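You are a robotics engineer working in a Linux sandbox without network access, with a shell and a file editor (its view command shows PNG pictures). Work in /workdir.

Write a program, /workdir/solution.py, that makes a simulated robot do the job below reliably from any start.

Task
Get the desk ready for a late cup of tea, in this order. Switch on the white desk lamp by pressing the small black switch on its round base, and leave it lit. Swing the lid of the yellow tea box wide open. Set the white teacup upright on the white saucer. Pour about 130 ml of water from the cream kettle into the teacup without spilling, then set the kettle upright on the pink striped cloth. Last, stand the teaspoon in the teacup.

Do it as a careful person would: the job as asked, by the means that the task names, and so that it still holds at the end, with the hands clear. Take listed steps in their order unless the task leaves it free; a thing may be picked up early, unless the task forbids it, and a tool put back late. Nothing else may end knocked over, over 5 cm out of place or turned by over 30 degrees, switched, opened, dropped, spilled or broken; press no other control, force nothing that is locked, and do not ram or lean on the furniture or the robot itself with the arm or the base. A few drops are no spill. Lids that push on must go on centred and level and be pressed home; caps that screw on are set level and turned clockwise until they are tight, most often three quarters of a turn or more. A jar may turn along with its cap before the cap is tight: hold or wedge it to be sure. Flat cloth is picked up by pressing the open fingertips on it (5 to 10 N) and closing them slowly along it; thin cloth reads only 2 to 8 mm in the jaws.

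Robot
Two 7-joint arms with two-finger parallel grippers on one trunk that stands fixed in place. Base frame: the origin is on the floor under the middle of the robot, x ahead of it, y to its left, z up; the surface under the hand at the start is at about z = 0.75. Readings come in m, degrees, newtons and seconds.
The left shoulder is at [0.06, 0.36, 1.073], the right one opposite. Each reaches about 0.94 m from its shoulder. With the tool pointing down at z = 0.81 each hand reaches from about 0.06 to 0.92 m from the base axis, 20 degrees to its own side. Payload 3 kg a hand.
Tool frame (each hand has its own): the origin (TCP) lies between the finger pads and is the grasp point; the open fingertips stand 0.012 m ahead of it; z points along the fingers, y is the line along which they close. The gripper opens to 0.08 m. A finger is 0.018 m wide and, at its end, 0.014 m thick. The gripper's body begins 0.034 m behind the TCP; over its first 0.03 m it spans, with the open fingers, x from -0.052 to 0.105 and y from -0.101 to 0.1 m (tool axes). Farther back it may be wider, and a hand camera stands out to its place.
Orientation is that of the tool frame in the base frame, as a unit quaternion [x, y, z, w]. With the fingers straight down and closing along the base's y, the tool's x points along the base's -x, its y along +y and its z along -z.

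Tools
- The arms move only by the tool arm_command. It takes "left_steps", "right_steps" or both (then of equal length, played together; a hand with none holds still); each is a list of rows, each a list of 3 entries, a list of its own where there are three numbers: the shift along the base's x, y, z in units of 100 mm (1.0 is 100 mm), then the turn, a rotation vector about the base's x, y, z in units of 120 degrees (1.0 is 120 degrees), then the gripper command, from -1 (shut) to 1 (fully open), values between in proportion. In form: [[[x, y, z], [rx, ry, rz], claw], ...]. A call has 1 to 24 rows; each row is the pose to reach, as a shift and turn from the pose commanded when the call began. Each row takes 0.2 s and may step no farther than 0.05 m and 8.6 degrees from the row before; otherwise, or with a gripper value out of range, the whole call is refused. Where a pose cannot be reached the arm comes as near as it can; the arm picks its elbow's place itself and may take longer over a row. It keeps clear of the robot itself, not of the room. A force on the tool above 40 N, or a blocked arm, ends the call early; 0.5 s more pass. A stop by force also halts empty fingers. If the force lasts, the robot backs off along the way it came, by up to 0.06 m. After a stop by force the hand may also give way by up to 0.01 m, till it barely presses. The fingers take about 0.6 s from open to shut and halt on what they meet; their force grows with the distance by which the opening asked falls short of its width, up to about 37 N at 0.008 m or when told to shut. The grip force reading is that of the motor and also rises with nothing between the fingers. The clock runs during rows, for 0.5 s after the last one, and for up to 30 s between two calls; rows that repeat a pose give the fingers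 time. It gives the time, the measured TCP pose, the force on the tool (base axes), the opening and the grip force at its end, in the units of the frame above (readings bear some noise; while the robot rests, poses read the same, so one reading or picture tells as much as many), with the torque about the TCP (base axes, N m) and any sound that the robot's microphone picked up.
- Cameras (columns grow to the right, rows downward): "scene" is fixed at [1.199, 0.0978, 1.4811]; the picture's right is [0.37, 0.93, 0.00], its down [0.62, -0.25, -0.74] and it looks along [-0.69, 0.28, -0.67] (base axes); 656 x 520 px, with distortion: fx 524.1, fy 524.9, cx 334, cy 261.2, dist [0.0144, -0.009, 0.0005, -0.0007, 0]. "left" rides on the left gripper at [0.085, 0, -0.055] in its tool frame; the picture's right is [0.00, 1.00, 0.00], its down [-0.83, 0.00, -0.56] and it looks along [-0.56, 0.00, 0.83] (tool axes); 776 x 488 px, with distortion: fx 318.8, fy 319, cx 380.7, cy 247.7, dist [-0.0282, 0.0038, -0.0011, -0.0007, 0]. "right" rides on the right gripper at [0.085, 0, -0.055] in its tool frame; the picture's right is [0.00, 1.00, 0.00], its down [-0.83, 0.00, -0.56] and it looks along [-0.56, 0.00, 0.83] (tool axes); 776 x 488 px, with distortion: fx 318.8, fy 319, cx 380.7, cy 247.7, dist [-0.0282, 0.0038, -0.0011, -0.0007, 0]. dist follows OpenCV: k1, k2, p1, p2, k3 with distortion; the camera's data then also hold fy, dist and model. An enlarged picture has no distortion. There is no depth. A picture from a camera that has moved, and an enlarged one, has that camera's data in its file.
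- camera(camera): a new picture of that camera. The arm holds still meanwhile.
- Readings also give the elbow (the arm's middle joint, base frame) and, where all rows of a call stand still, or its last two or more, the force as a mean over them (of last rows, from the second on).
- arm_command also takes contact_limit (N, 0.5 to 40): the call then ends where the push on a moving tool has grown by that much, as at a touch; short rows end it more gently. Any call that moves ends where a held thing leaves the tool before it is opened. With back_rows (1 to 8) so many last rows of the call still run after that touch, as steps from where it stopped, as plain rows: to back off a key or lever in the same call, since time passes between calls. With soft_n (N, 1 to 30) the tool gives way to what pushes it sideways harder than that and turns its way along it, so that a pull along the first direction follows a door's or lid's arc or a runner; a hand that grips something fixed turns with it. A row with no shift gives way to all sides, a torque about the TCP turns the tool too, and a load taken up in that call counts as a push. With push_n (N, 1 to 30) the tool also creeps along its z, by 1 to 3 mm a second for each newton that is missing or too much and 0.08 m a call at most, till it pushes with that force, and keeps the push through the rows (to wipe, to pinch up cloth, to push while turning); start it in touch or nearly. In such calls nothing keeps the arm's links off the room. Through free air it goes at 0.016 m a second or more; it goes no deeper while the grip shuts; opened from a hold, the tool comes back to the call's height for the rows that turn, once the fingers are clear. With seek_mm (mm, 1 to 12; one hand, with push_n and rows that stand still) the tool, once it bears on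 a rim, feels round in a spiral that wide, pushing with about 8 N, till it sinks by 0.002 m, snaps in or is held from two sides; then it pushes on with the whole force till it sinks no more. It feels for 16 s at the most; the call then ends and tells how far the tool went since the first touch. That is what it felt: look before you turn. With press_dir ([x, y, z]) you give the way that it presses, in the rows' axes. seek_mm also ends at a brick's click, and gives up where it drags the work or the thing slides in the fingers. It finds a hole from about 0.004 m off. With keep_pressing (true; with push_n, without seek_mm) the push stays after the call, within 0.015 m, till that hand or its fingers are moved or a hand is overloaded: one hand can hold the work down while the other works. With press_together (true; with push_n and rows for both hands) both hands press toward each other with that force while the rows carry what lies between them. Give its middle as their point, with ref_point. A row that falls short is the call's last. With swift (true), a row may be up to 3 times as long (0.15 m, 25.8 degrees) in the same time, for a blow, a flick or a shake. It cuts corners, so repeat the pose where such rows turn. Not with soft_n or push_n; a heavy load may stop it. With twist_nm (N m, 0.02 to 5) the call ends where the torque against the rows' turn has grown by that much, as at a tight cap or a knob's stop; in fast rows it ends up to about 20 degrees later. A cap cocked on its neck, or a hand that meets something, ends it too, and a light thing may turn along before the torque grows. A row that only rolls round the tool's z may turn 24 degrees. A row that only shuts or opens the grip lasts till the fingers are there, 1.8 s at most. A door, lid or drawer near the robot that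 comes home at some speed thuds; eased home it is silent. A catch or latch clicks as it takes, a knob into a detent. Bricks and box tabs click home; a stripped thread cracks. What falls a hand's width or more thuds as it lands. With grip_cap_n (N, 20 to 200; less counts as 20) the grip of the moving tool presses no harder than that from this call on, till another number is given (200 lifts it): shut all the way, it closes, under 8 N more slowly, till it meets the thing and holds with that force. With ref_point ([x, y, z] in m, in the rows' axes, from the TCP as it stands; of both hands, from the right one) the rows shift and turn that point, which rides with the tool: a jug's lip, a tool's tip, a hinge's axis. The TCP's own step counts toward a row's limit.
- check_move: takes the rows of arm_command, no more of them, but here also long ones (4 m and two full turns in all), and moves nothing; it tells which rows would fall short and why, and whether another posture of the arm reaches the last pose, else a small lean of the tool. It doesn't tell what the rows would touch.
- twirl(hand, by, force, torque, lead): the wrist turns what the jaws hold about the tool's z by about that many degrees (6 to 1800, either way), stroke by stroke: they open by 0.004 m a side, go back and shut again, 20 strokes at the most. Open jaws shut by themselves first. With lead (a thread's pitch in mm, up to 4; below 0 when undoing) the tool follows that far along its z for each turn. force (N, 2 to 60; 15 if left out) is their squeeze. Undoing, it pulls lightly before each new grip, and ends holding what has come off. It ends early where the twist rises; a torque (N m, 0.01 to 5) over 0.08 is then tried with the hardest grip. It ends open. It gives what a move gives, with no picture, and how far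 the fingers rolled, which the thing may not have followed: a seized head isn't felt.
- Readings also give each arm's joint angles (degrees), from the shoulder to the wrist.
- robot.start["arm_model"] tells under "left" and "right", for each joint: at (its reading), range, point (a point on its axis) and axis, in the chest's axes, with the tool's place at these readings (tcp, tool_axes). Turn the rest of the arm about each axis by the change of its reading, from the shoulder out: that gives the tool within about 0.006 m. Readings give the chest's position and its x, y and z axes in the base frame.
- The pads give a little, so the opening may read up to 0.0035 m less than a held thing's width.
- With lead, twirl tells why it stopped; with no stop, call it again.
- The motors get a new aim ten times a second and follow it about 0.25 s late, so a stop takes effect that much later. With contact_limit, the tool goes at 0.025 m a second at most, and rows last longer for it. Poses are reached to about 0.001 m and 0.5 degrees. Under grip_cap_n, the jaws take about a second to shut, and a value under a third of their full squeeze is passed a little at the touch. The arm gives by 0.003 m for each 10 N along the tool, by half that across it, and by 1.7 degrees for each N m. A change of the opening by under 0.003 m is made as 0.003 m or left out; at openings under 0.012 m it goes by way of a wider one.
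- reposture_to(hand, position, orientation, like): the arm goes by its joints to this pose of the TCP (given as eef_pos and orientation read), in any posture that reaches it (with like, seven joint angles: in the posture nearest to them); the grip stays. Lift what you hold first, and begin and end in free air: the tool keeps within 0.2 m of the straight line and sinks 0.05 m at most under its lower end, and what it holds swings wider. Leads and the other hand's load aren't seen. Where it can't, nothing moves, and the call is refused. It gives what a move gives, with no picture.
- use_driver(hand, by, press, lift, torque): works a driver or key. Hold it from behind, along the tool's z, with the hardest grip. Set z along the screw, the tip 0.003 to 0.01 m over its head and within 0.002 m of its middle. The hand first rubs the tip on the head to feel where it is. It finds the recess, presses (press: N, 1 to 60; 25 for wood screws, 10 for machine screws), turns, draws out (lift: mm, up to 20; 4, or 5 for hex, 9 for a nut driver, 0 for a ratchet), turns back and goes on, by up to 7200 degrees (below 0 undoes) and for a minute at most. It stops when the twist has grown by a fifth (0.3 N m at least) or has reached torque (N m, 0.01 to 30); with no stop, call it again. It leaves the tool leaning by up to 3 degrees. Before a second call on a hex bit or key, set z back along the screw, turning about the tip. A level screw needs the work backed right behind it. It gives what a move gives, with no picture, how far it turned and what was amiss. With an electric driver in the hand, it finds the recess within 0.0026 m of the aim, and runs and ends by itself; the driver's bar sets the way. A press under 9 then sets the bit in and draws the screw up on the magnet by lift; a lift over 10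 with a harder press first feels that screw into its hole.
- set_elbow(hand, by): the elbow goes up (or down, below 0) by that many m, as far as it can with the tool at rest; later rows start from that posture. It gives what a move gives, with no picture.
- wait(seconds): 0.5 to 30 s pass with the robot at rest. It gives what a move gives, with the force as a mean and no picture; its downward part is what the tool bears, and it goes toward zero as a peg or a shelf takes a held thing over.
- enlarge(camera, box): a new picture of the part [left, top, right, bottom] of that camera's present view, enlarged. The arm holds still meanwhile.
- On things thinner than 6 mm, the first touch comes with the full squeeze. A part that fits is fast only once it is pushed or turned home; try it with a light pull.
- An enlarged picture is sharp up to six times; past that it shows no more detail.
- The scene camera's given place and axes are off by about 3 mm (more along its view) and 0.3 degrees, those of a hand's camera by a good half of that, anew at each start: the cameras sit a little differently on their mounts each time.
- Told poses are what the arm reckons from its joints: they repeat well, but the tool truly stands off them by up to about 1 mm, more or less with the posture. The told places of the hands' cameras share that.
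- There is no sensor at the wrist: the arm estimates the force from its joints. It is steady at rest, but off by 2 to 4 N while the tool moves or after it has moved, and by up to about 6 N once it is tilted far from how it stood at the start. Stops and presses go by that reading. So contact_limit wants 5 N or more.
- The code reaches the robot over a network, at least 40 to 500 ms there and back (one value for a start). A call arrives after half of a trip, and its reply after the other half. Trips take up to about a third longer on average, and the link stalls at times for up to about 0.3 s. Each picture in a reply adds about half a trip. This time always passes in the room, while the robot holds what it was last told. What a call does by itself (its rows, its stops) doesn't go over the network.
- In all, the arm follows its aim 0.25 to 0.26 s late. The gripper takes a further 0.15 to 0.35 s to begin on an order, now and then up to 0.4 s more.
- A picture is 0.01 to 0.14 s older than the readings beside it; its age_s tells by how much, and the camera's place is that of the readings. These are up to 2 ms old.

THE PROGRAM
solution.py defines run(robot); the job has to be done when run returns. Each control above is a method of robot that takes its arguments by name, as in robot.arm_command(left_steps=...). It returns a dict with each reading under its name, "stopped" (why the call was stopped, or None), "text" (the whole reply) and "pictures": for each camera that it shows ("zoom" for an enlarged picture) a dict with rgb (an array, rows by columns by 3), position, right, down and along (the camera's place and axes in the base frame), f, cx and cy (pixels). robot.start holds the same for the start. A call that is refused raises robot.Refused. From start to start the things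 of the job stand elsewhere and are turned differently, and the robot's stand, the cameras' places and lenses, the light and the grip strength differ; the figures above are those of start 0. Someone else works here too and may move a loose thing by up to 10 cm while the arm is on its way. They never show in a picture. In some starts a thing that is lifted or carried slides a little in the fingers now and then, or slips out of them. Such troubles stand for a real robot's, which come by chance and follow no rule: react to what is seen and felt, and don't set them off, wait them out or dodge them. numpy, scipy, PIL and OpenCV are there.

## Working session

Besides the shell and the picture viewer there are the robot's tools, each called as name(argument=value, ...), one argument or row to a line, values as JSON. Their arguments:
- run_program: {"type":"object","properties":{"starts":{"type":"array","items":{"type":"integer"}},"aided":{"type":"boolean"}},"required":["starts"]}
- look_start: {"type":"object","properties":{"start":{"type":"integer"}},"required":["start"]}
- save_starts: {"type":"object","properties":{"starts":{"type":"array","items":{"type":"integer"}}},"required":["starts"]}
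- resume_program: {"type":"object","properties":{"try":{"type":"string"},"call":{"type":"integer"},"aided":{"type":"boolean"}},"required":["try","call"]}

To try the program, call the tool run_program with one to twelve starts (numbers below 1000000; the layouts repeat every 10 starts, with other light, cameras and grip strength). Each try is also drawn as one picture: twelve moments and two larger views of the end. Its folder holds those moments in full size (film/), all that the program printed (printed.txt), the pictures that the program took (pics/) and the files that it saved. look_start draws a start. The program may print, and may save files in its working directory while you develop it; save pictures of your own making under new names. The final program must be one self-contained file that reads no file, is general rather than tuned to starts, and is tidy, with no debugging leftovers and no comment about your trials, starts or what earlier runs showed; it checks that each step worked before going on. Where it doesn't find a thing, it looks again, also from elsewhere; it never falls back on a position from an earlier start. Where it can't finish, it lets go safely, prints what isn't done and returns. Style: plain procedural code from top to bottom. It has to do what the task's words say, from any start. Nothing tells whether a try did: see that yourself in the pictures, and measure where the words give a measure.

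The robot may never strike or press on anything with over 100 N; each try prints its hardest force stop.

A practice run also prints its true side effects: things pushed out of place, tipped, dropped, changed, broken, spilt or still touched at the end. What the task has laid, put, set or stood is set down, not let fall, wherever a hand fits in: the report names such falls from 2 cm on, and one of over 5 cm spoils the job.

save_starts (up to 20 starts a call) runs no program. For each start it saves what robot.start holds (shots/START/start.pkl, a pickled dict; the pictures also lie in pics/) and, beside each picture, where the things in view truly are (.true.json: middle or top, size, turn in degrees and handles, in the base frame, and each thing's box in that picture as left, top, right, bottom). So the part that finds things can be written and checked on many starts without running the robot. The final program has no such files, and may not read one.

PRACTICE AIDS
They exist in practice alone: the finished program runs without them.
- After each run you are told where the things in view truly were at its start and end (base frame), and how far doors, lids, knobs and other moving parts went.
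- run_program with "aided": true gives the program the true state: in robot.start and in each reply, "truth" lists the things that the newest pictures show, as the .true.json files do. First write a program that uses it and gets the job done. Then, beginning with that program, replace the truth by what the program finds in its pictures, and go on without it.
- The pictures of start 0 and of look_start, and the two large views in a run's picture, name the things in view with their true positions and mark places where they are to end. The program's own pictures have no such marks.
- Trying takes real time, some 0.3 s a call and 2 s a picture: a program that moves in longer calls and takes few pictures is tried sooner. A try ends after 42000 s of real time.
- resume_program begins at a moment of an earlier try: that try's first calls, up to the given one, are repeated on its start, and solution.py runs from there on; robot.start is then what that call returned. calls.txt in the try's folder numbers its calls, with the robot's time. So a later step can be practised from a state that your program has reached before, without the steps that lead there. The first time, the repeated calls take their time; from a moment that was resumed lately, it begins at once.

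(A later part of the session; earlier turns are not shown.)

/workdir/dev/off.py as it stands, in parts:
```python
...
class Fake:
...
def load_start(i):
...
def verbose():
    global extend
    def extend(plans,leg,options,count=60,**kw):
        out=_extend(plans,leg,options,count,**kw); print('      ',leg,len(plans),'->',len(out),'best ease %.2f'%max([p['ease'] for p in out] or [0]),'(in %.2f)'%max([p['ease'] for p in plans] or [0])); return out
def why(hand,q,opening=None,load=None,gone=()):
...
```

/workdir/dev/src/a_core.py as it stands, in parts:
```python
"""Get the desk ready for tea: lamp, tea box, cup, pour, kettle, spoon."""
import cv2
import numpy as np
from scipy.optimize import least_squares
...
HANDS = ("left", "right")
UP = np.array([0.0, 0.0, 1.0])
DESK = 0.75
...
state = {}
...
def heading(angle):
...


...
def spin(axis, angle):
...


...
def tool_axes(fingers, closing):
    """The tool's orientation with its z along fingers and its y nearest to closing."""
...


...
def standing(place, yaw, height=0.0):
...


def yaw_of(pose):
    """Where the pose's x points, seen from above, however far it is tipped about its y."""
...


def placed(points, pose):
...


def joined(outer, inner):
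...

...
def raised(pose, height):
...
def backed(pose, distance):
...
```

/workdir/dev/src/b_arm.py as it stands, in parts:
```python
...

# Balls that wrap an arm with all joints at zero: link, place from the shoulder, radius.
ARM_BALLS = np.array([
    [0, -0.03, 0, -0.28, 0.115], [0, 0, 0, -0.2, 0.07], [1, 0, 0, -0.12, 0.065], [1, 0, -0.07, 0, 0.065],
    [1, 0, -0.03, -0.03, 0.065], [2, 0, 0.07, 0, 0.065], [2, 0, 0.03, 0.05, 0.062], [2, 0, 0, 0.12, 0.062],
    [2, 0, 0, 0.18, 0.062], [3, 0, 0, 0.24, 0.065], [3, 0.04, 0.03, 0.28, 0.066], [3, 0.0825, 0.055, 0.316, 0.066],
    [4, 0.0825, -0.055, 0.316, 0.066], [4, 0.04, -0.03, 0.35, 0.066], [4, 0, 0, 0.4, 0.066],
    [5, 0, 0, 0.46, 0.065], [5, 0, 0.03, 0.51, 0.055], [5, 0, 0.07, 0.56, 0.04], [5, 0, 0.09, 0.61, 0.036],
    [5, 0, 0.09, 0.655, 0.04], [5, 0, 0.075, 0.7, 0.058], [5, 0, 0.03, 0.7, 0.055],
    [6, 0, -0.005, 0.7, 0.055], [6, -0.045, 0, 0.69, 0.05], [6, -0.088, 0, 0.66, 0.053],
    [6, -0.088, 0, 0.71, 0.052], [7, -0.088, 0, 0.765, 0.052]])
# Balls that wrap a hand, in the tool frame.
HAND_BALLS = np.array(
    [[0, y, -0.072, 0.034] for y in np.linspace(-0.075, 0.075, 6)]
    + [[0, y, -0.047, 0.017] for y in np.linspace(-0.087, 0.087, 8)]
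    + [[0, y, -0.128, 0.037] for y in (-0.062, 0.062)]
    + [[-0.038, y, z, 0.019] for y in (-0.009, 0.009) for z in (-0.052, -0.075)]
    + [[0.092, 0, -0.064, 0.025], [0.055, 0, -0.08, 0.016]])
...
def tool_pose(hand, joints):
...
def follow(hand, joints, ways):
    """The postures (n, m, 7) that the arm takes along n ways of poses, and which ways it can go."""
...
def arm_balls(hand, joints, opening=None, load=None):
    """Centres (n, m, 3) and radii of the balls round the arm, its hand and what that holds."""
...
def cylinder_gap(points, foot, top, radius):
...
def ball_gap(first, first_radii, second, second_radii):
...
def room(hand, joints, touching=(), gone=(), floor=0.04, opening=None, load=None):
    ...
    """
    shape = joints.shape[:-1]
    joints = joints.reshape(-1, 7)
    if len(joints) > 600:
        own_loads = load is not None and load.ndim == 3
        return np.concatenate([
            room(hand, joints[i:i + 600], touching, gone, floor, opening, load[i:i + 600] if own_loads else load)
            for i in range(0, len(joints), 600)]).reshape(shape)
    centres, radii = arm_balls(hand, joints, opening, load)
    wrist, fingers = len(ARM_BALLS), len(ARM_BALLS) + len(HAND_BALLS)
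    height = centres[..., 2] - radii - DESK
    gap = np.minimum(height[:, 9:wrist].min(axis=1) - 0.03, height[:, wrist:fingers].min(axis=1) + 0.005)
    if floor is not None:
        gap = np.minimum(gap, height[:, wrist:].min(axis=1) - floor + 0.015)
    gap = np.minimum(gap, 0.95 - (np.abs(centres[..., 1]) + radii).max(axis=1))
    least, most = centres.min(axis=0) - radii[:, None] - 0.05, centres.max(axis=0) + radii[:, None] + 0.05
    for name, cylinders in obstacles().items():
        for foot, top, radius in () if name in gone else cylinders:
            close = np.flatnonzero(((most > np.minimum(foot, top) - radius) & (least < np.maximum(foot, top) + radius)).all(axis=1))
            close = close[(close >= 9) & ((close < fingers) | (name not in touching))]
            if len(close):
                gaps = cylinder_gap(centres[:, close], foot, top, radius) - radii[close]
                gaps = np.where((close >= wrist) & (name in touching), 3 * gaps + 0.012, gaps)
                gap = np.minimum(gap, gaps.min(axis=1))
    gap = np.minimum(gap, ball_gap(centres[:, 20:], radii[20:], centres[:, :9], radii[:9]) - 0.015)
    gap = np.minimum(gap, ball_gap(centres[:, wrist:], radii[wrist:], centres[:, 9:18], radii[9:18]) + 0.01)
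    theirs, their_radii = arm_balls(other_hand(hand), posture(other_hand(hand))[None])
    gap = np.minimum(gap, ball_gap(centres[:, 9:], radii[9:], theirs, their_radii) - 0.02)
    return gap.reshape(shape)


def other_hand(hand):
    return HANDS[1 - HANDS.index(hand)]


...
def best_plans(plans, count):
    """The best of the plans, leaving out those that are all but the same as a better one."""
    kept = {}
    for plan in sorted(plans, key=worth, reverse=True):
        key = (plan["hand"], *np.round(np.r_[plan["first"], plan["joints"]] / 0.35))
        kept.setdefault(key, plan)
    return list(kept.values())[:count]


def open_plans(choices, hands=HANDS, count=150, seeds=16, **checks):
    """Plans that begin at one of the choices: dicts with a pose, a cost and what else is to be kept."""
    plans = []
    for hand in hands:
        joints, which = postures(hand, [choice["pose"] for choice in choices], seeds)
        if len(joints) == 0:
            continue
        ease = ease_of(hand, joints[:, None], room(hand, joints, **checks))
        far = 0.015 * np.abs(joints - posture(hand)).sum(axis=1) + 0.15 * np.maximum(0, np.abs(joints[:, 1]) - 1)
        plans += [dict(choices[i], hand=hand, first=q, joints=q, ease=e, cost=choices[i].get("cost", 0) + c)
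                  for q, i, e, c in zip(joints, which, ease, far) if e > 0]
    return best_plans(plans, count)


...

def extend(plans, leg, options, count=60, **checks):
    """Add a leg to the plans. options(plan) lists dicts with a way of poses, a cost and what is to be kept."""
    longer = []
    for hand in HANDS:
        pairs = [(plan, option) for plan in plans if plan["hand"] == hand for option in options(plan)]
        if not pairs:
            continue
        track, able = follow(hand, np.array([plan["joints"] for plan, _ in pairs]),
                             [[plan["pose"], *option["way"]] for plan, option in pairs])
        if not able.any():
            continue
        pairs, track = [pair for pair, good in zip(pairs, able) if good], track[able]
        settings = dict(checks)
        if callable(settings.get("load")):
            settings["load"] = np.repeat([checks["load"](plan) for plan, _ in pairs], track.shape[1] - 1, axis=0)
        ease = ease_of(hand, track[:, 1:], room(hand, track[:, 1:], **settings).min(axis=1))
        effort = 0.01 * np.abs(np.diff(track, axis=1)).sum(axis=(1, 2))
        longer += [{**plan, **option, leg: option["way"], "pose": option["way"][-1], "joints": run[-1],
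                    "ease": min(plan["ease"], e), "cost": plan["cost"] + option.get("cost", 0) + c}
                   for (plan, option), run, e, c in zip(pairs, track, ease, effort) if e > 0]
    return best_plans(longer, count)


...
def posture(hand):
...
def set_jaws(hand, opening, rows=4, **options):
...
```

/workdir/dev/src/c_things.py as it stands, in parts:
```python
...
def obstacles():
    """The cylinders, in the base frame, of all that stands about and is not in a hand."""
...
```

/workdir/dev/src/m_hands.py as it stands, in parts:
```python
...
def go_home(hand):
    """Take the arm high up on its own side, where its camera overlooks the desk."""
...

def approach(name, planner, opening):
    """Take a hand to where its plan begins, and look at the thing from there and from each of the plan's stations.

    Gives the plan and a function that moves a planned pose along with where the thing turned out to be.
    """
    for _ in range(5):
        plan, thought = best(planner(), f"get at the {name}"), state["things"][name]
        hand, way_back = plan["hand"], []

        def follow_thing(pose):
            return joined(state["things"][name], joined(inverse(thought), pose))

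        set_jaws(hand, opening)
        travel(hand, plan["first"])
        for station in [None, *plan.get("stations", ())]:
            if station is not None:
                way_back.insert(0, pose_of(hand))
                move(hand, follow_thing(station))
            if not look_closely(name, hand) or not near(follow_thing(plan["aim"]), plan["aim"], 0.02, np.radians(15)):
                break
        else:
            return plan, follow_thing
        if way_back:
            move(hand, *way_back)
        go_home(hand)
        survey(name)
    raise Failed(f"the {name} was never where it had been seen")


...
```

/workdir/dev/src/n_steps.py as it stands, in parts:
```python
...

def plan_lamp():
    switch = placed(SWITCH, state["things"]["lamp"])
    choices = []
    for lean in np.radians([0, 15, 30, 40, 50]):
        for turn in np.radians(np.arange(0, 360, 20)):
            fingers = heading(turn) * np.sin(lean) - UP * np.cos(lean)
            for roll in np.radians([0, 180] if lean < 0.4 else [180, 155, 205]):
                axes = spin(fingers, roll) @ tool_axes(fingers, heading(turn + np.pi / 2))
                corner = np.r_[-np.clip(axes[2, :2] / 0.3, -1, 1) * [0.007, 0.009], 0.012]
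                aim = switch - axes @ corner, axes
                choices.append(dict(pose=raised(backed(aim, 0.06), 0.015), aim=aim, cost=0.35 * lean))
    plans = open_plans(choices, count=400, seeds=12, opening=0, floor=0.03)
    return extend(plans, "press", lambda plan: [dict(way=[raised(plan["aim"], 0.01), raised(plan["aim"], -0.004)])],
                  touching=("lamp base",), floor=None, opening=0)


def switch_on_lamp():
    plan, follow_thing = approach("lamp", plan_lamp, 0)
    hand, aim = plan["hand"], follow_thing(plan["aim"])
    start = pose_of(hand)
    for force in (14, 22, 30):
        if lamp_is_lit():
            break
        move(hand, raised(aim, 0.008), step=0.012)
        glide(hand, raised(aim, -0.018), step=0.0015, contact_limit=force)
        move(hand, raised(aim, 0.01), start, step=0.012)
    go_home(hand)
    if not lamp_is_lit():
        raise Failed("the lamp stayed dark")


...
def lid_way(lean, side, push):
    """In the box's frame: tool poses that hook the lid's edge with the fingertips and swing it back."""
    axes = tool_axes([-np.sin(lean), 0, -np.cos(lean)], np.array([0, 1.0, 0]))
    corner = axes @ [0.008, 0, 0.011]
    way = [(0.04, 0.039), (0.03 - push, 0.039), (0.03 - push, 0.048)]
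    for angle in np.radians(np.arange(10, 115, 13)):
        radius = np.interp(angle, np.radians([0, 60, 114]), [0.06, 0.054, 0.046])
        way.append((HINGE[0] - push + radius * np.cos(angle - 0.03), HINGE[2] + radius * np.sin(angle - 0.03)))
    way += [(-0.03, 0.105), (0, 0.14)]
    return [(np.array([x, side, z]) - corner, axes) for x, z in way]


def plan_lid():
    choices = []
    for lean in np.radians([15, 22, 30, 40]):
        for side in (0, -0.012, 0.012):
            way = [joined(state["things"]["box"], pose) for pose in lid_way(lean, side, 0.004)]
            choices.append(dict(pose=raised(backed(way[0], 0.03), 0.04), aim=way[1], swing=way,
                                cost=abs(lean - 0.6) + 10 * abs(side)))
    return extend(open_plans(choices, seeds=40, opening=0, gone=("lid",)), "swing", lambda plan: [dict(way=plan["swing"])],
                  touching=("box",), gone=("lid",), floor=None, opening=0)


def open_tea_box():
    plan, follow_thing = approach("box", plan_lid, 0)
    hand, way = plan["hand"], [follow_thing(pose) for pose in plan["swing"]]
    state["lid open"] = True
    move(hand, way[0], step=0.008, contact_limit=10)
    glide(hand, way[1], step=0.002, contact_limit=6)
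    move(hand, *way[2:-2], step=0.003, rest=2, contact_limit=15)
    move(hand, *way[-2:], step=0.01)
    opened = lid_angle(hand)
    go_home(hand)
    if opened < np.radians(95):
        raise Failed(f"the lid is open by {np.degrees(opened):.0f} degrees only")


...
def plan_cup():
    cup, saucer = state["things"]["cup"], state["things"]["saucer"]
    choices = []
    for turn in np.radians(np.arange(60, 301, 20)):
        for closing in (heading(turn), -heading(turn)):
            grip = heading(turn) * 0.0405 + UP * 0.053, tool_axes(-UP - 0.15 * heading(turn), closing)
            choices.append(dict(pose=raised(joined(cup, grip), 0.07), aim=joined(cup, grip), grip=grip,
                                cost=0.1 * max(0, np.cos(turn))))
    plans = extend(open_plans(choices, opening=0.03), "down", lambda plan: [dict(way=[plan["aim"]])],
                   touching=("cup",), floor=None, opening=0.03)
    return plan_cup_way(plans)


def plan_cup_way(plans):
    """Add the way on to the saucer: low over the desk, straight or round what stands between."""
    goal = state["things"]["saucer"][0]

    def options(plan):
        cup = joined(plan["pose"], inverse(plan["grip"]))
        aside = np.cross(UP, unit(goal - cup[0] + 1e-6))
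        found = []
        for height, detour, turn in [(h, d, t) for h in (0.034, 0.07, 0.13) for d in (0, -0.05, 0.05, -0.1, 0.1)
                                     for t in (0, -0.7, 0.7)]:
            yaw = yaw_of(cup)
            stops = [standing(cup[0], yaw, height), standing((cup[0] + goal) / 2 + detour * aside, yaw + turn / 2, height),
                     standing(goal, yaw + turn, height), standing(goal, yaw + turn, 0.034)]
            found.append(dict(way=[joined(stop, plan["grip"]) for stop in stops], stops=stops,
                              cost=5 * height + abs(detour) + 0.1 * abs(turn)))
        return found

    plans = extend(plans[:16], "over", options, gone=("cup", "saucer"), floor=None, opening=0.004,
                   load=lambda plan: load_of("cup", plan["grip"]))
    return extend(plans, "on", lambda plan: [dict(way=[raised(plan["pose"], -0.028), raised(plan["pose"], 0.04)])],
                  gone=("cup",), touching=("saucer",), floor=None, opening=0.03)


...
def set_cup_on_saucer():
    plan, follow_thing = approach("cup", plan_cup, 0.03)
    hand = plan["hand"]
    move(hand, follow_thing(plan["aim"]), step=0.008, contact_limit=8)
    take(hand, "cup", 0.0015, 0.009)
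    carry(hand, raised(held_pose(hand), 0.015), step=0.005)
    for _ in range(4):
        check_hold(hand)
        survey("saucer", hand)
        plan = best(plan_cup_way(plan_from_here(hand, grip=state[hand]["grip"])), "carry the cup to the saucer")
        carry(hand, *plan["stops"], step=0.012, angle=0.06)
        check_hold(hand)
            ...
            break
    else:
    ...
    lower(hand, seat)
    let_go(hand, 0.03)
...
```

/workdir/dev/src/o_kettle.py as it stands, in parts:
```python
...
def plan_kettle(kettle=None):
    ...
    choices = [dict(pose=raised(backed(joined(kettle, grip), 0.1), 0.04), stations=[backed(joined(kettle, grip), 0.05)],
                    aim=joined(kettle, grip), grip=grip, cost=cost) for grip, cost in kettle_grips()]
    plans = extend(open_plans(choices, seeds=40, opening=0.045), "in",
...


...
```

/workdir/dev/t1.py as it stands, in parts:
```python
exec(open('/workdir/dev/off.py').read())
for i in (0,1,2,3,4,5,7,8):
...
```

```bash
cd /workdir; python3 - <<'E'
p='/workdir/dev/src/b_arm.py'; s=open(p).read()
s=s.replace('''    """The best of the plans, leaving out those that are all but the same as a better one."""
    kept = {}
    for plan in sorted(plans, key=worth, reverse=True):
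        key = (plan["hand"], *np.round(np.r_[plan["first"], plan["joints"]] / 0.35))
        kept.setdefault(key, plan)
    return list(kept.values())[:count]''','''    """The best plans of each hand, leaving out those that are all but the same as a better one."""
    kept = {hand: {} for hand in HANDS}
    for plan in sorted(plans, key=worth, reverse=True):
        if len(kept[plan["hand"]]) < count:
            kept[plan["hand"]].setdefault(tuple(np.round(np.r_[plan["first"], plan["joints"]] / 0.35)), plan)
    return sorted([plan for hand in HANDS for plan in kept[hand].values()], key=worth, reverse=True)''')
s=s.replace('hands=HANDS, count=150,','hands=HANDS, count=120,').replace('def extend(plans, leg, options, count=60,','def extend(plans, leg, options, count=30,')
open(p,'w').write(s)
p='/workdir/dev/src/n_steps.py'; s=open(p).read()
s=s.replace('''for h in (0.034, 0.07, 0.13) for d in (0, -0.05, 0.05, -0.1, 0.1)''','''for h in (0.034, 0.125) for d in (0, -0.06, 0.06, -0.13, 0.13)''').replace('extend(plans[:16], "over"','extend(plans, "over"')
open(p,'w').write(s)
p='/workdir/dev/off.py'; s=open(p).read(); s=s.replace('count=60','count=30'); open(p,'w').write(s)
E
cat > /tmp/p2.py <<'E'
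exec(open('/workdir/dev/off.py').read())
travel=fake_travel; verbose()
def st(i):
    load_start(i); print('start',i)
    for h in HANDS: go_home(h)
for i in (0,8):
    st(i)
    for p in plan_lid()[:30:8]:
        print(p['ease'],p['cost'],p['aim'][1][:,2]); tr,_=follow(p['hand'],p['first'][None],[[tool_pose(p['hand'],p['first']),p['swing'][0]]]); print(why(p['hand'],tr[0,-1],0))
for i in (3,5):
    st(i); state['lid open']=True; t=time.time(); p=plan_cup()[0]; print(p['hand'],p['ease'],p['cost'],time.time()-t)
st(3)
switch = placed(SWITCH, state["things"]["lamp"])
res=[]
for lean in np.radians([30,40,50,60,70]):
    choices=[]
    for turn in np.radians(np.arange(-60, 61, 15)):
        fingers = heading(turn) * np.sin(lean) - UP * np.cos(lean)
        for roll in np.radians([180, 160, 200,140,220,0,90,270]):
            axes = spin(fingers, roll) @ tool_axes(fingers, heading(turn + np.pi / 2))
            corner = np.r_[-np.clip(axes[2, :2] / 0.3, -1, 1) * [0.007, 0.009], 0.012]
            choices.append(dict(pose=(switch - axes @ corner, axes),tag=(np.degrees([lean,turn,roll]).round(),axes[2,0].round(2))))
    P=open_plans(choices,hands=('right',),seeds=40,opening=0,touching=('lamp base',),floor=None)
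    for p in P[:3]: print(p['tag'],'%.2f'%p['ease'],np.degrees(p['first']).round(),why('right',p['first'],0))
E
python3 /tmp/p2.py
```

```text
start 0
       swing 127 -> 9 best ease 0.18 (in 1.00)
0.07077037478928322 0.4434699463886222 [ 0.183  0.183 -0.966]
([('cup', 0, 50, 2), ('box', 1, 51, 2)], 'lim', 25, 'low', 34)
0.018589813097470154 0.4639899255000851 [ 0.183  0.183 -0.966]
([('cup', 0, 50, 2), ('box', 0, 49, 2)], 'lim', 30, 'low', 34)
start 8
       swing 214 -> 45 best ease 0.38 (in 1.00)
0.2815239560992544 0.4382280739055619 [ 0.259  0.    -0.966]
([('cup', 0, 43, 7), ('box', 0, 49, 2)], 'lim', 56, 'low', 34)
0.28152395977050465 0.4540406841282933 [ 0.259  0.    -0.966]
([('cup', 0, 43, 7), ('box', 0, 49, 2)], 'lim', 40, 'low', 34)
0.2815240744437475 0.4840313177993044 [ 0.259  0.    -0.966]
([('kettle', 3, 20, 10), ('cup', 0, 43, 7), ('box', 1, 51, 2)], 'lim', 17, 'low', 34)
0.24735346223369828 0.5581730434531603 [ 0.259  0.    -0.966]
([('kettle', 3, 20, 10), ('cup', 0, 43, 6), ('box', 0, 49, 0)], 'lim', 46, 'low', 34)
start 3
       down 159 -> 60 best ease 1.00 (in 1.00)
       over 60 -> 30 best ease 0.70 (in 1.00)
       on 30 -> 30 best ease 0.70 (in 0.70)
right 0.7019560760350996 0.6203600561160608 3.599088430404663
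start 5
       down 76 -> 39 best ease 1.00 (in 1.00)
       over 39 -> 23 best ease 0.34 (in 1.00)
       on 23 -> 20 best ease 0.33 (in 0.34)
left 0.3250434886325475 0.43130004634020946 2.2645199298858643
start 3
(array([ 60.,  30., 200.]), np.float64(0.81)) 0.22 [ 23.  86. -33.  40. 119.  27. 105.] ([('kettle', 3, 11, 6), ('lamp base', 0, 51, 5), ('lamp', 1, 47, 20)], 'lim', 13, 'low', 12)
(array([ 60.,  30., 200.]), np.float64(0.81)) 0.19 [-156.  -86.  144.   41.  121.   27.  105.] ([('kettle', 3, 11, 5), ('lamp base', 0, 51, 5), ('lamp', 1, 47, 20)], 'lim', 8, 'low', 12)
(array([ 60.,  30., 200.]), np.float64(0.81)) 0.12 [ 18.  83. -18.  39. 106.  22. 102.] ([('kettle', 5, 12, 3), ('lamp base', 0, 51, 5), ('lamp', 1, 47, 20)], 'lim', 15, 'low', 12)
(array([ 70., -15., 160.]), np.float64(0.88)) 0.19 [  15.   82.  -13.   41. -102.   21.  -74.] ([('kettle', 5, 12, 6), ('saucer', 0, 20, 29), ('box', 1, 25, 6), ('lamp base', 0, 49, 4), ('lamp', 1, 49, 25)], 'lim', 17, 'low', 0)
(array([ 70.,  30., 200.]), np.float64(0.88)) 0.19 [ 31.  90. -52.  47. 154.  36.  92.] ([('kettle', 3, 11, 7), ('box', 1, 22, 25), ('lamp base', 0, 51, 4), ('lamp', 1, 51, 25)], 'lim', 8, 'low', 0)
(array([ 70.,  30., 200.]), np.float64(0.88)) 0.19 [-155.  -84.  145.   45.  143.   32.   84.] ([('kettle', 3, 11, 12), ('lamp base', 0, 51, 4), ('lamp', 1, 51, 25)], 'lim', 8, 'low', 0)
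```

```bash
cd /workdir; cat runs/023_start3/printed.txt | cut -c1-420; cat runs/023_start3/calls.txt | cut -c1-260 | head -20; ls runs/023_start3 runs/023_start3/pics | head -60
```

```text
right (45, np.float64(0.0), 1) 0.016348352764225804 0.33091694325808924
 F [-0.64, 0.05, 1.11] T [-0.14, 0.22, -0.07] w 0.0 gf 17.9 t 10.9
stopped in row 6 (right hand): the arm was blocked (forearm on something outside); the commanded pose is now the measured one
8 [0.00273553 0.0021     0.01306497] [0.4, -1.3, 0.1] ['the right forearm leant on something, up to 44 N'] -0.0 ['stopped', 'text', 'clock', 'the right forearm leant on something, up to 44 N', 'chest position', 'chest axes', 'hardest press of base, trunk or arm so far', 'stops so far', 'stopped in row 6 (right hand)', 'truth', 'pictures']
   up [] -0.0
stopped in row 6 (right hand): the arm was blocked (forearm on something outside); the commanded pose is now the measured one
16 [0.00313553 0.0018     0.01476497] [0.4, -0.1, 1.6] ['the right forearm leant on something, up to 42 N'] -0.0 ['stopped', 'text', 'clock', 'the right forearm leant on something, up to 42 N', 'chest position', 'chest axes', 'hardest press of base, trunk or arm so far', 'stops so far', 'stopped in row 6 (right hand)', 'truth', 'pictures']
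   up [] -0.0
stopped in row 6 (right hand): the arm was blocked (forearm on something outside); the commanded pose is now the measured one
28 [0.00363553 0.0018     0.01446497] [-0.1, -1.1, -1.9] ['the right forearm leant on something, up to 44 N'] -0.0 ['stopped', 'text', 'clock', 'the right forearm leant on something, up to 44 N', 'chest position', 'chest axes', 'hardest press of base, trunk or arm so far', 'stops so far', 'stopped in row 6 (right hand)', 'truth', 'pictures']
   up [] -0.0
{'name': 'teaspoon', 'centre': [0.618, -0.494, 0.757], 'size': [0.14, 0.029, 0.014], 'yaw': 32.0, 'tilt': 0, 'foot_top_z': [0.75, 0.764], 'handles': [[0.602, -0.504, 0.757]]}
1 2.3 s arm_command
2 4.6 s reposture_to
3 6.8 s reposture_to
4 6.9 s camera
5 7.1 s camera
6 7.2 s enlarge
7 9.3 s arm_command
8 10.9 s wait
9 13.5 s arm_command
10 13.6 s camera
11 14.7 s arm_command
12 14.8 s camera
13 17.4 s arm_command
14 17.5 s camera
15 18.6 s arm_command
16 18.7 s camera
17 21.3 s arm_command
18 21.4 s camera
19 22.5 s arm_command
20 22.6 s camera
runs/023_start3:
calls.txt
film
film.png
pics
printed.txt
solution.py

runs/023_start3/pics:
000_left.json
000_left.png
000_right.json
000_right.png
000_scene.json
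000_scene.png
005_right.json
005_right.png
006_scene.json
006_scene.png
007_zoom.json
007_zoom.png
012_scene.json
012_scene.png
014_scene.json
014_scene.png
016_scene.json
016_scene.png
018_scene.json
018_scene.png
020_scene.json
020_scene.png
022_scene.json
022_scene.png
024_right.json
024_right.png
025_scene.json
025_scene.png
026_zoom.json
026_zoom.png
029_right.json
029_right.png
030_zoom.json
030_zoom.png
034_right.json
034_right.png
035_zoom.json
035_zoom.png
```

```bash
cd /workdir; python3 - <<'E'
p='/workdir/dev/src/b_arm.py'; s=open(p).read()
i=s.index('# Balls that wrap an arm'); j=s.index('# Balls that wrap a hand')
s=s[:i]+'''# Balls that wrap an arm with all joints at zero: link, place from the shoulder, radius.
SHOULDER_BALLS = [
    [0, -0.03, 0, -0.28, 0.115], [0, 0, 0, -0.2, 0.07], [1, 0, 0, -0.12, 0.065], [1, 0, -0.07, 0, 0.065],
    [1, 0, -0.03, -0.03, 0.065], [2, 0, 0.07, 0, 0.065], [2, 0, 0.03, 0.05, 0.062], [2, 0, 0, 0.12, 0.062],
    [2, 0, 0, 0.18, 0.062]]
ELBOW_BALLS = [
    [3, 0, 0, 0.24, 0.062], [3, 0.04, 0.03, 0.28, 0.062], [3, 0.0825, 0.06, 0.316, 0.06], [3, 0.0825, 0.02, 0.316, 0.06],
    [4, 0.0825, -0.02, 0.316, 0.06], [4, 0.0825, -0.06, 0.316, 0.06], [4, 0.04, -0.03, 0.35, 0.062], [4, 0, 0, 0.4, 0.062],
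    [5, 0, 0, 0.46, 0.062], [5, 0, 0.03, 0.51, 0.055], [5, 0, 0.07, 0.56, 0.04]]
WRIST_BALLS = [
    [5, 0, 0.09, 0.61, 0.036], [5, 0, 0.09, 0.655, 0.04], [5, 0, 0.075, 0.7, 0.058], [5, 0, 0.03, 0.7, 0.055],
    [6, 0, -0.005, 0.7, 0.055], [6, -0.045, 0, 0.69, 0.05], [6, -0.088, 0, 0.66, 0.053],
    [6, -0.088, 0, 0.71, 0.052], [7, -0.088, 0, 0.765, 0.052]]
ARM_BALLS = np.array(SHOULDER_BALLS + ELBOW_BALLS + WRIST_BALLS)
'''+s[j:]
i=s.index('    centres, radii = arm_balls(hand, joints, opening, load)\n    wrist'); j=s.index('def other_hand(')
s=s[:i]+'''    centres, radii = arm_balls(hand, joints, opening, load)
    elbow, wrist, palm, fingers = np.cumsum([len(part) for part in (SHOULDER_BALLS, ELBOW_BALLS, WRIST_BALLS, HAND_BALLS)])
    height = centres[..., 2] - radii - DESK
    theirs, their_radii = arm_balls(other_hand(hand), posture(other_hand(hand))[None])
    gaps = [height[:, elbow:palm].min(axis=1) - 0.03, height[:, palm:fingers].min(axis=1) + 0.005,
            0.95 - (np.abs(centres[..., 1]) + radii).max(axis=1),
            ball_gap(centres[:, wrist:], radii[wrist:], centres[:, :elbow], radii[:elbow]) - 0.015,
            ball_gap(centres[:, palm:], radii[palm:], centres[:, elbow:wrist], radii[elbow:wrist]) + 0.01,
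            ball_gap(centres[:, elbow:], radii[elbow:], theirs, their_radii) - 0.02]
    if floor is not None:
        gaps.append(height[:, palm:].min(axis=1) - floor + 0.015)
    least, most = centres.min(axis=0) - radii[:, None] - 0.05, centres.max(axis=0) + radii[:, None] + 0.05
    for name, cylinders in obstacles().items():
        for foot, top, radius in () if name in gone else cylinders:
            close = (most > np.minimum(foot, top) - radius) & (least < np.maximum(foot, top) + radius)
            close = np.flatnonzero(close.all(axis=1))
            close = close[(close >= elbow) & ((close < fingers) | (name not in touching))]
            if len(close):
                gap = cylinder_gap(centres[:, close], foot, top, radius) - radii[close]
                gaps.append(np.where((close >= palm) & (name in touching), 3 * gap + 0.012, gap).min(axis=1))
    return np.min(gaps, axis=0).reshape(shape)


'''+s[j:]
open(p,'w').write(s)
p='/workdir/dev/src/n_steps.py'; s=open(p).read()
s=s.replace('np.radians([0, 15, 30, 40, 50])','np.radians([0, 15, 30, 42, 52, 60])').replace('[180, 155, 205]','[180, 160, 200]').replace('np.arange(0, 360, 20)):\n            fingers','np.arange(0, 360, 15)):\n            fingers')
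s=s.replace('way = [(0.04, 0.039),','way = [(0.037, 0.039),').replace('np.radians([15, 22, 30, 40])','np.radians([12, 20, 30, 40])').replace('(0, -0.012, 0.012)','(0, -0.015, 0.015)')
open(p,'w').write(s)
E
cat > /tmp/p2.py <<'E'
exec(open('/workdir/dev/off.py').read())
travel=fake_travel; verbose()
def st(i):
    load_start(i); print('start',i)
    for h in HANDS: go_home(h)
st(3)
switch = placed(SWITCH, state["things"]["lamp"])
for lean in np.radians([45,50,55,60,70]):
    choices=[]
    for turn in np.radians(np.arange(-60, 61, 15)):
        fingers = heading(turn) * np.sin(lean) - UP * np.cos(lean)
        for roll in np.radians([180, 160, 200,140,220]):
            axes = spin(fingers, roll) @ tool_axes(fingers, heading(turn + np.pi / 2))
            corner = np.r_[-np.clip(axes[2, :2] / 0.3, -1, 1) * [0.007, 0.009], 0.012]
            choices.append(dict(pose=(switch - axes @ corner, axes),tag=(np.degrees([lean,turn,roll]).round(),axes[2,0].round(2))))
    P=open_plans(choices,hands=('right',),seeds=140,opening=0,touching=('lamp base',),floor=None)
    for p in P[:3]: print(p['tag'],'%.2f'%p['ease'],np.degrees(p['first']).round(),why('right',p['first'],0))
for p in plan_lamp()[:3]: print(p['ease'],p['aim'][1][:,2],np.degrees(p['joints']).round(),why('right',p['joints'],0))
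E
python3 /tmp/p2.py
```

```text
start 3
(array([ 45.,   0., 180.]), np.float64(0.71)) 0.05 [  21.   86.  -25.   42.   25.   12. -174.] ([('kettle', 5, 13, 2), ('box', 0, 22, 8), ('lamp base', 0, 53, 6), ('lamp', 1, 49, 1)], 'lim', 13, 'low', 26)
(array([ 45.,   0., 180.]), np.float64(0.71)) 0.02 [  17.   84.  -17.   43.    9.   11. -166.] ([('kettle', 5, 13, 0), ('box', 0, 22, 3), ('lamp base', 0, 53, 6), ('lamp', 1, 49, 1)], 'lim', 15, 'low', 26)
(array([ 45.,   0., 160.]), np.float64(0.66)) 0.02 [  21.   86.  -25.   41.   26.   12. -195.] ([('kettle', 5, 13, 1), ('box', 0, 22, 11), ('lamp base', 0, 51, 6), ('lamp', 1, 49, 15)], 'lim', 13, 'low', 25)
(array([ 60.,  30., 200.]), np.float64(0.81)) 0.32 [ 21.  84. -27.  40. 113.  24. 104.] ([('kettle', 5, 13, 8), ('lamp base', 0, 53, 5), ('lamp', 1, 49, 20)], 'lim', 14, 'low', 12)
(array([ 60.,  30., 200.]), np.float64(0.81)) 0.32 [ 23.  86. -33.  40. 119.  27. 105.] ([('kettle', 3, 12, 8), ('lamp base', 0, 53, 5), ('lamp', 1, 49, 20)], 'lim', 13, 'low', 12)
(array([ 60.,  30., 200.]), np.float64(0.81)) 0.32 [-157.  -86.  147.   40.  119.   27.  105.] ([('kettle', 3, 12, 8), ('lamp base', 0, 53, 5), ('lamp', 1, 49, 20)], 'lim', 7, 'low', 12)
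(array([ 70., -15., 160.]), np.float64(0.88)) 0.19 [  13.   81.   -9.   41. -106.   22.  -74.] ([('kettle', 5, 13, 5), ('saucer', 0, 22, 28), ('box', 1, 27, 6), ('lamp base', 0, 51, 4), ('lamp', 1, 51, 25)], 'lim', 17, 'low', 0)
(array([ 70., -15., 160.]), np.float64(0.88)) 0.19 [  14.   82.  -12.   41. -104.   22.  -74.] ([('kettle', 5, 13, 5), ('saucer', 0, 22, 29), ('box', 1, 27, 6), ('lamp base', 0, 51, 4), ('lamp', 1, 51, 25)], 'lim', 17, 'low', 0)
(array([ 70., -15., 160.]), np.float64(0.88)) 0.19 [ 20.  84. -27.  40. -89.  17. -73.] ([('kettle', 5, 13, 9), ('box', 1, 27, 6), ('lamp base', 0, 51, 4), ('lamp', 1, 51, 25)], 'lim', 15, 'low', 0)
       press 356 -> 1 best ease 0.06 (in 1.00)
0.05717274143463624 [ 0.75   0.433 -0.5  ] [-155.  -88.  141.   40.  123.   28.  106.] ([('kettle', 3, 12, 1), ('lamp base', 0, 53, 1), ('lamp', 1, 49, 20)], 'lim', 9, 'low', 8)
```

```bash
cd /workdir; python3 - <<'E'
p='/workdir/dev/src/n_steps.py'; s=open(p).read()
i=s.index('def plan_lamp():'); j=s.index('def switch_on_lamp():')
s=s[:i]+'''def plan_lamp():
    """Press with the shut fingers or, for more reach, with the lower finger of the open hand."""
    switch, plans = placed(SWITCH, state["things"]["lamp"]), []
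    for opening, leans, rolls in ((0, (0, 15, 30, 42, 52), (0, 160, 180, 200)), (0.08, (45, 52, 60), (160, 175, 185, 200))):
        choices = []
        for lean, turn, roll in np.radians(list(product(leans, range(0, 360, 15), rolls))):
            fingers = heading(turn) * np.sin(lean) - UP * np.cos(lean)
            axes = spin(fingers, roll) @ tool_axes(fingers, heading(turn + np.pi / 2))
            low = -np.clip(axes[2, :2] / 0.3, -1, 1)
            corner = [0.007 * low[0], np.sign(low[1]) * 0.047 + 0.003 * low[1] if opening else 0.009 * low[1], 0.012]
            aim = switch - axes @ corner, axes
            choices.append(dict(pose=raised(backed(aim, 0.06), 0.015), aim=aim, opening=opening, cost=0.35 * lean + opening))
        plans += extend(open_plans(choices, count=400, seeds=12, opening=opening, floor=0.03), "press",
                        lambda plan: [dict(way=[raised(plan["aim"], 0.01), raised(plan["aim"], -0.004)])],
                        touching=("lamp base",), floor=None, opening=opening)
    return best_plans(plans, 1)


'''+s[j:]
s=s.replace('approach("lamp", plan_lamp, 0)','approach("lamp", plan_lamp)').replace('approach("box", plan_lid, 0)','approach("box", plan_lid)').replace('approach("cup", plan_cup, 0.03)','approach("cup", plan_cup)')
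s=s.replace('aim=way[1], swing=way,','aim=way[1], swing=way, opening=0,').replace('''aim=joined(cup, grip), grip=grip,
''','''aim=joined(cup, grip), grip=grip, opening=0.03,
''')
s=s.replace('''[(h, d, t) for h in (0.034, 0.125) for d in (0, -0.06, 0.06, -0.13, 0.13)
                                     for t in (0, -0.7, 0.7)]''','product((0.034, 0.125), (0, -0.06, 0.06, -0.13, 0.13), (0, -0.7, 0.7))')
open(p,'w').write(s)
p='/workdir/dev/src/a_core.py'; s=open(p).read(); s=s.replace('import cv2\n','from itertools import product\n\nimport cv2\n'); open(p,'w').write(s)
p='/workdir/dev/src/m_hands.py'; s=open(p).read(); s=s.replace('def approach(name, planner, opening):','def approach(name, planner):').replace('set_jaws(hand, opening)\n        travel','set_jaws(hand, plan["opening"])\n        travel'); open(p,'w').write(s)
p='/workdir/dev/src/o_kettle.py'; s=open(p).read(); s=s.replace('grip=grip, cost=cost) for grip','grip=grip, opening=0.045, cost=cost) for grip'); open(p,'w').write(s)
E
cat > /tmp/p2.py <<'E'
exec(open('/workdir/dev/off.py').read())
travel=fake_travel; verbose()
def st(i):
    load_start(i); print('start',i)
    for h in HANDS: go_home(h)
for i in (3,2,0):
  st(i)
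  for p in plan_lamp()[:3]: print(p['hand'],p['opening'],p['ease'],p['cost'],p['aim'][1][:,2],p['aim'][1][2],np.degrees(p['joints']).round(),why(p['hand'],p['joints'],p['opening']))
for i in (1,5,7):
    st(i); state['lid open']=True; T=state['things']; T['cup']=standing(T['saucer'][0],yaw_of(T['cup']),WELL); P=plan_kettle()
E
python3 /tmp/p2.py
```

```text
start 3
       press 380 -> 0 best ease 0.00 (in 1.00)
       press 400 -> 30 best ease 0.89 (in 1.00)
right 0.08 0.8401598686402781 0.5504159219904277 [ 0.557  0.557 -0.616] [ 0.785 -0.069 -0.616] [ 7. 74.  7. 52. 68. 25. 90.] ([('lamp base', 0, 53, 2), ('lamp', 1, 53, 22)], 'lim', 24, 'low', 19)
start 2
       press 400 -> 30 best ease 0.82 (in 1.00)
       press 400 -> 30 best ease 0.93 (in 1.00)
right 0 0.815819428499599 0.44000754523685065 [ 0.788 -0.    -0.616] [ 0.74   0.27  -0.616] [   0.   73.   16.   57. -102.   14. -107.] ([('lamp base', 0, 51, 2), ('lamp', 1, 53, 21)], 'lim', 26, 'low', 18)
start 0
       press 400 -> 30 best ease 0.84 (in 1.00)
       press 400 -> 30 best ease 0.92 (in 1.00)
left 0 0.8354086970410982 0.4259233051195618 [ 0.557  0.557 -0.616] [ 0.74   0.27  -0.616] [ -21.   48.    5.   95. -118.   27.  -24.] ([('lamp base', 0, 51, 2), ('lamp', 1, 53, 21)], 'lim', 45, 'low', 18)
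start 1
       in 84 -> 22 best ease 0.19 (in 1.00)
       lift 22 -> 13 best ease 0.09 (in 0.19)
       over 13 -> 59 best ease 0.09 (in 0.09)
       pour 59 -> 40 best ease 0.09 (in 0.09)
       rest 40 -> 192 best ease 0.09 (in 0.09)
       land 192 -> 60 best ease 0.09 (in 0.09)
       out 60 -> 30 best ease 0.09 (in 0.09)
start 5
       in 87 -> 30 best ease 1.00 (in 1.00)
       lift 30 -> 40 best ease 0.06 (in 1.00)
       over 40 -> 188 best ease 0.06 (in 0.06)
       pour 188 -> 40 best ease 0.06 (in 0.06)
       rest 40 -> 200 best ease 0.06 (in 0.06)
       land 200 -> 60 best ease 0.06 (in 0.06)
       out 60 -> 30 best ease 0.06 (in 0.06)
start 7
       in 24 -> 0 best ease 0.00 (in 1.00)
       lift 0 -> 0 best ease 0.00 (in 0.00)
       over 0 -> 0 best ease 0.00 (in 0.00)
       pour 0 -> 0 best ease 0.00 (in 0.00)
       rest 0 -> 0 best ease 0.00 (in 0.00)
       land 0 -> 0 best ease 0.00 (in 0.00)
       out 0 -> 0 best ease 0.00 (in 0.00)
```

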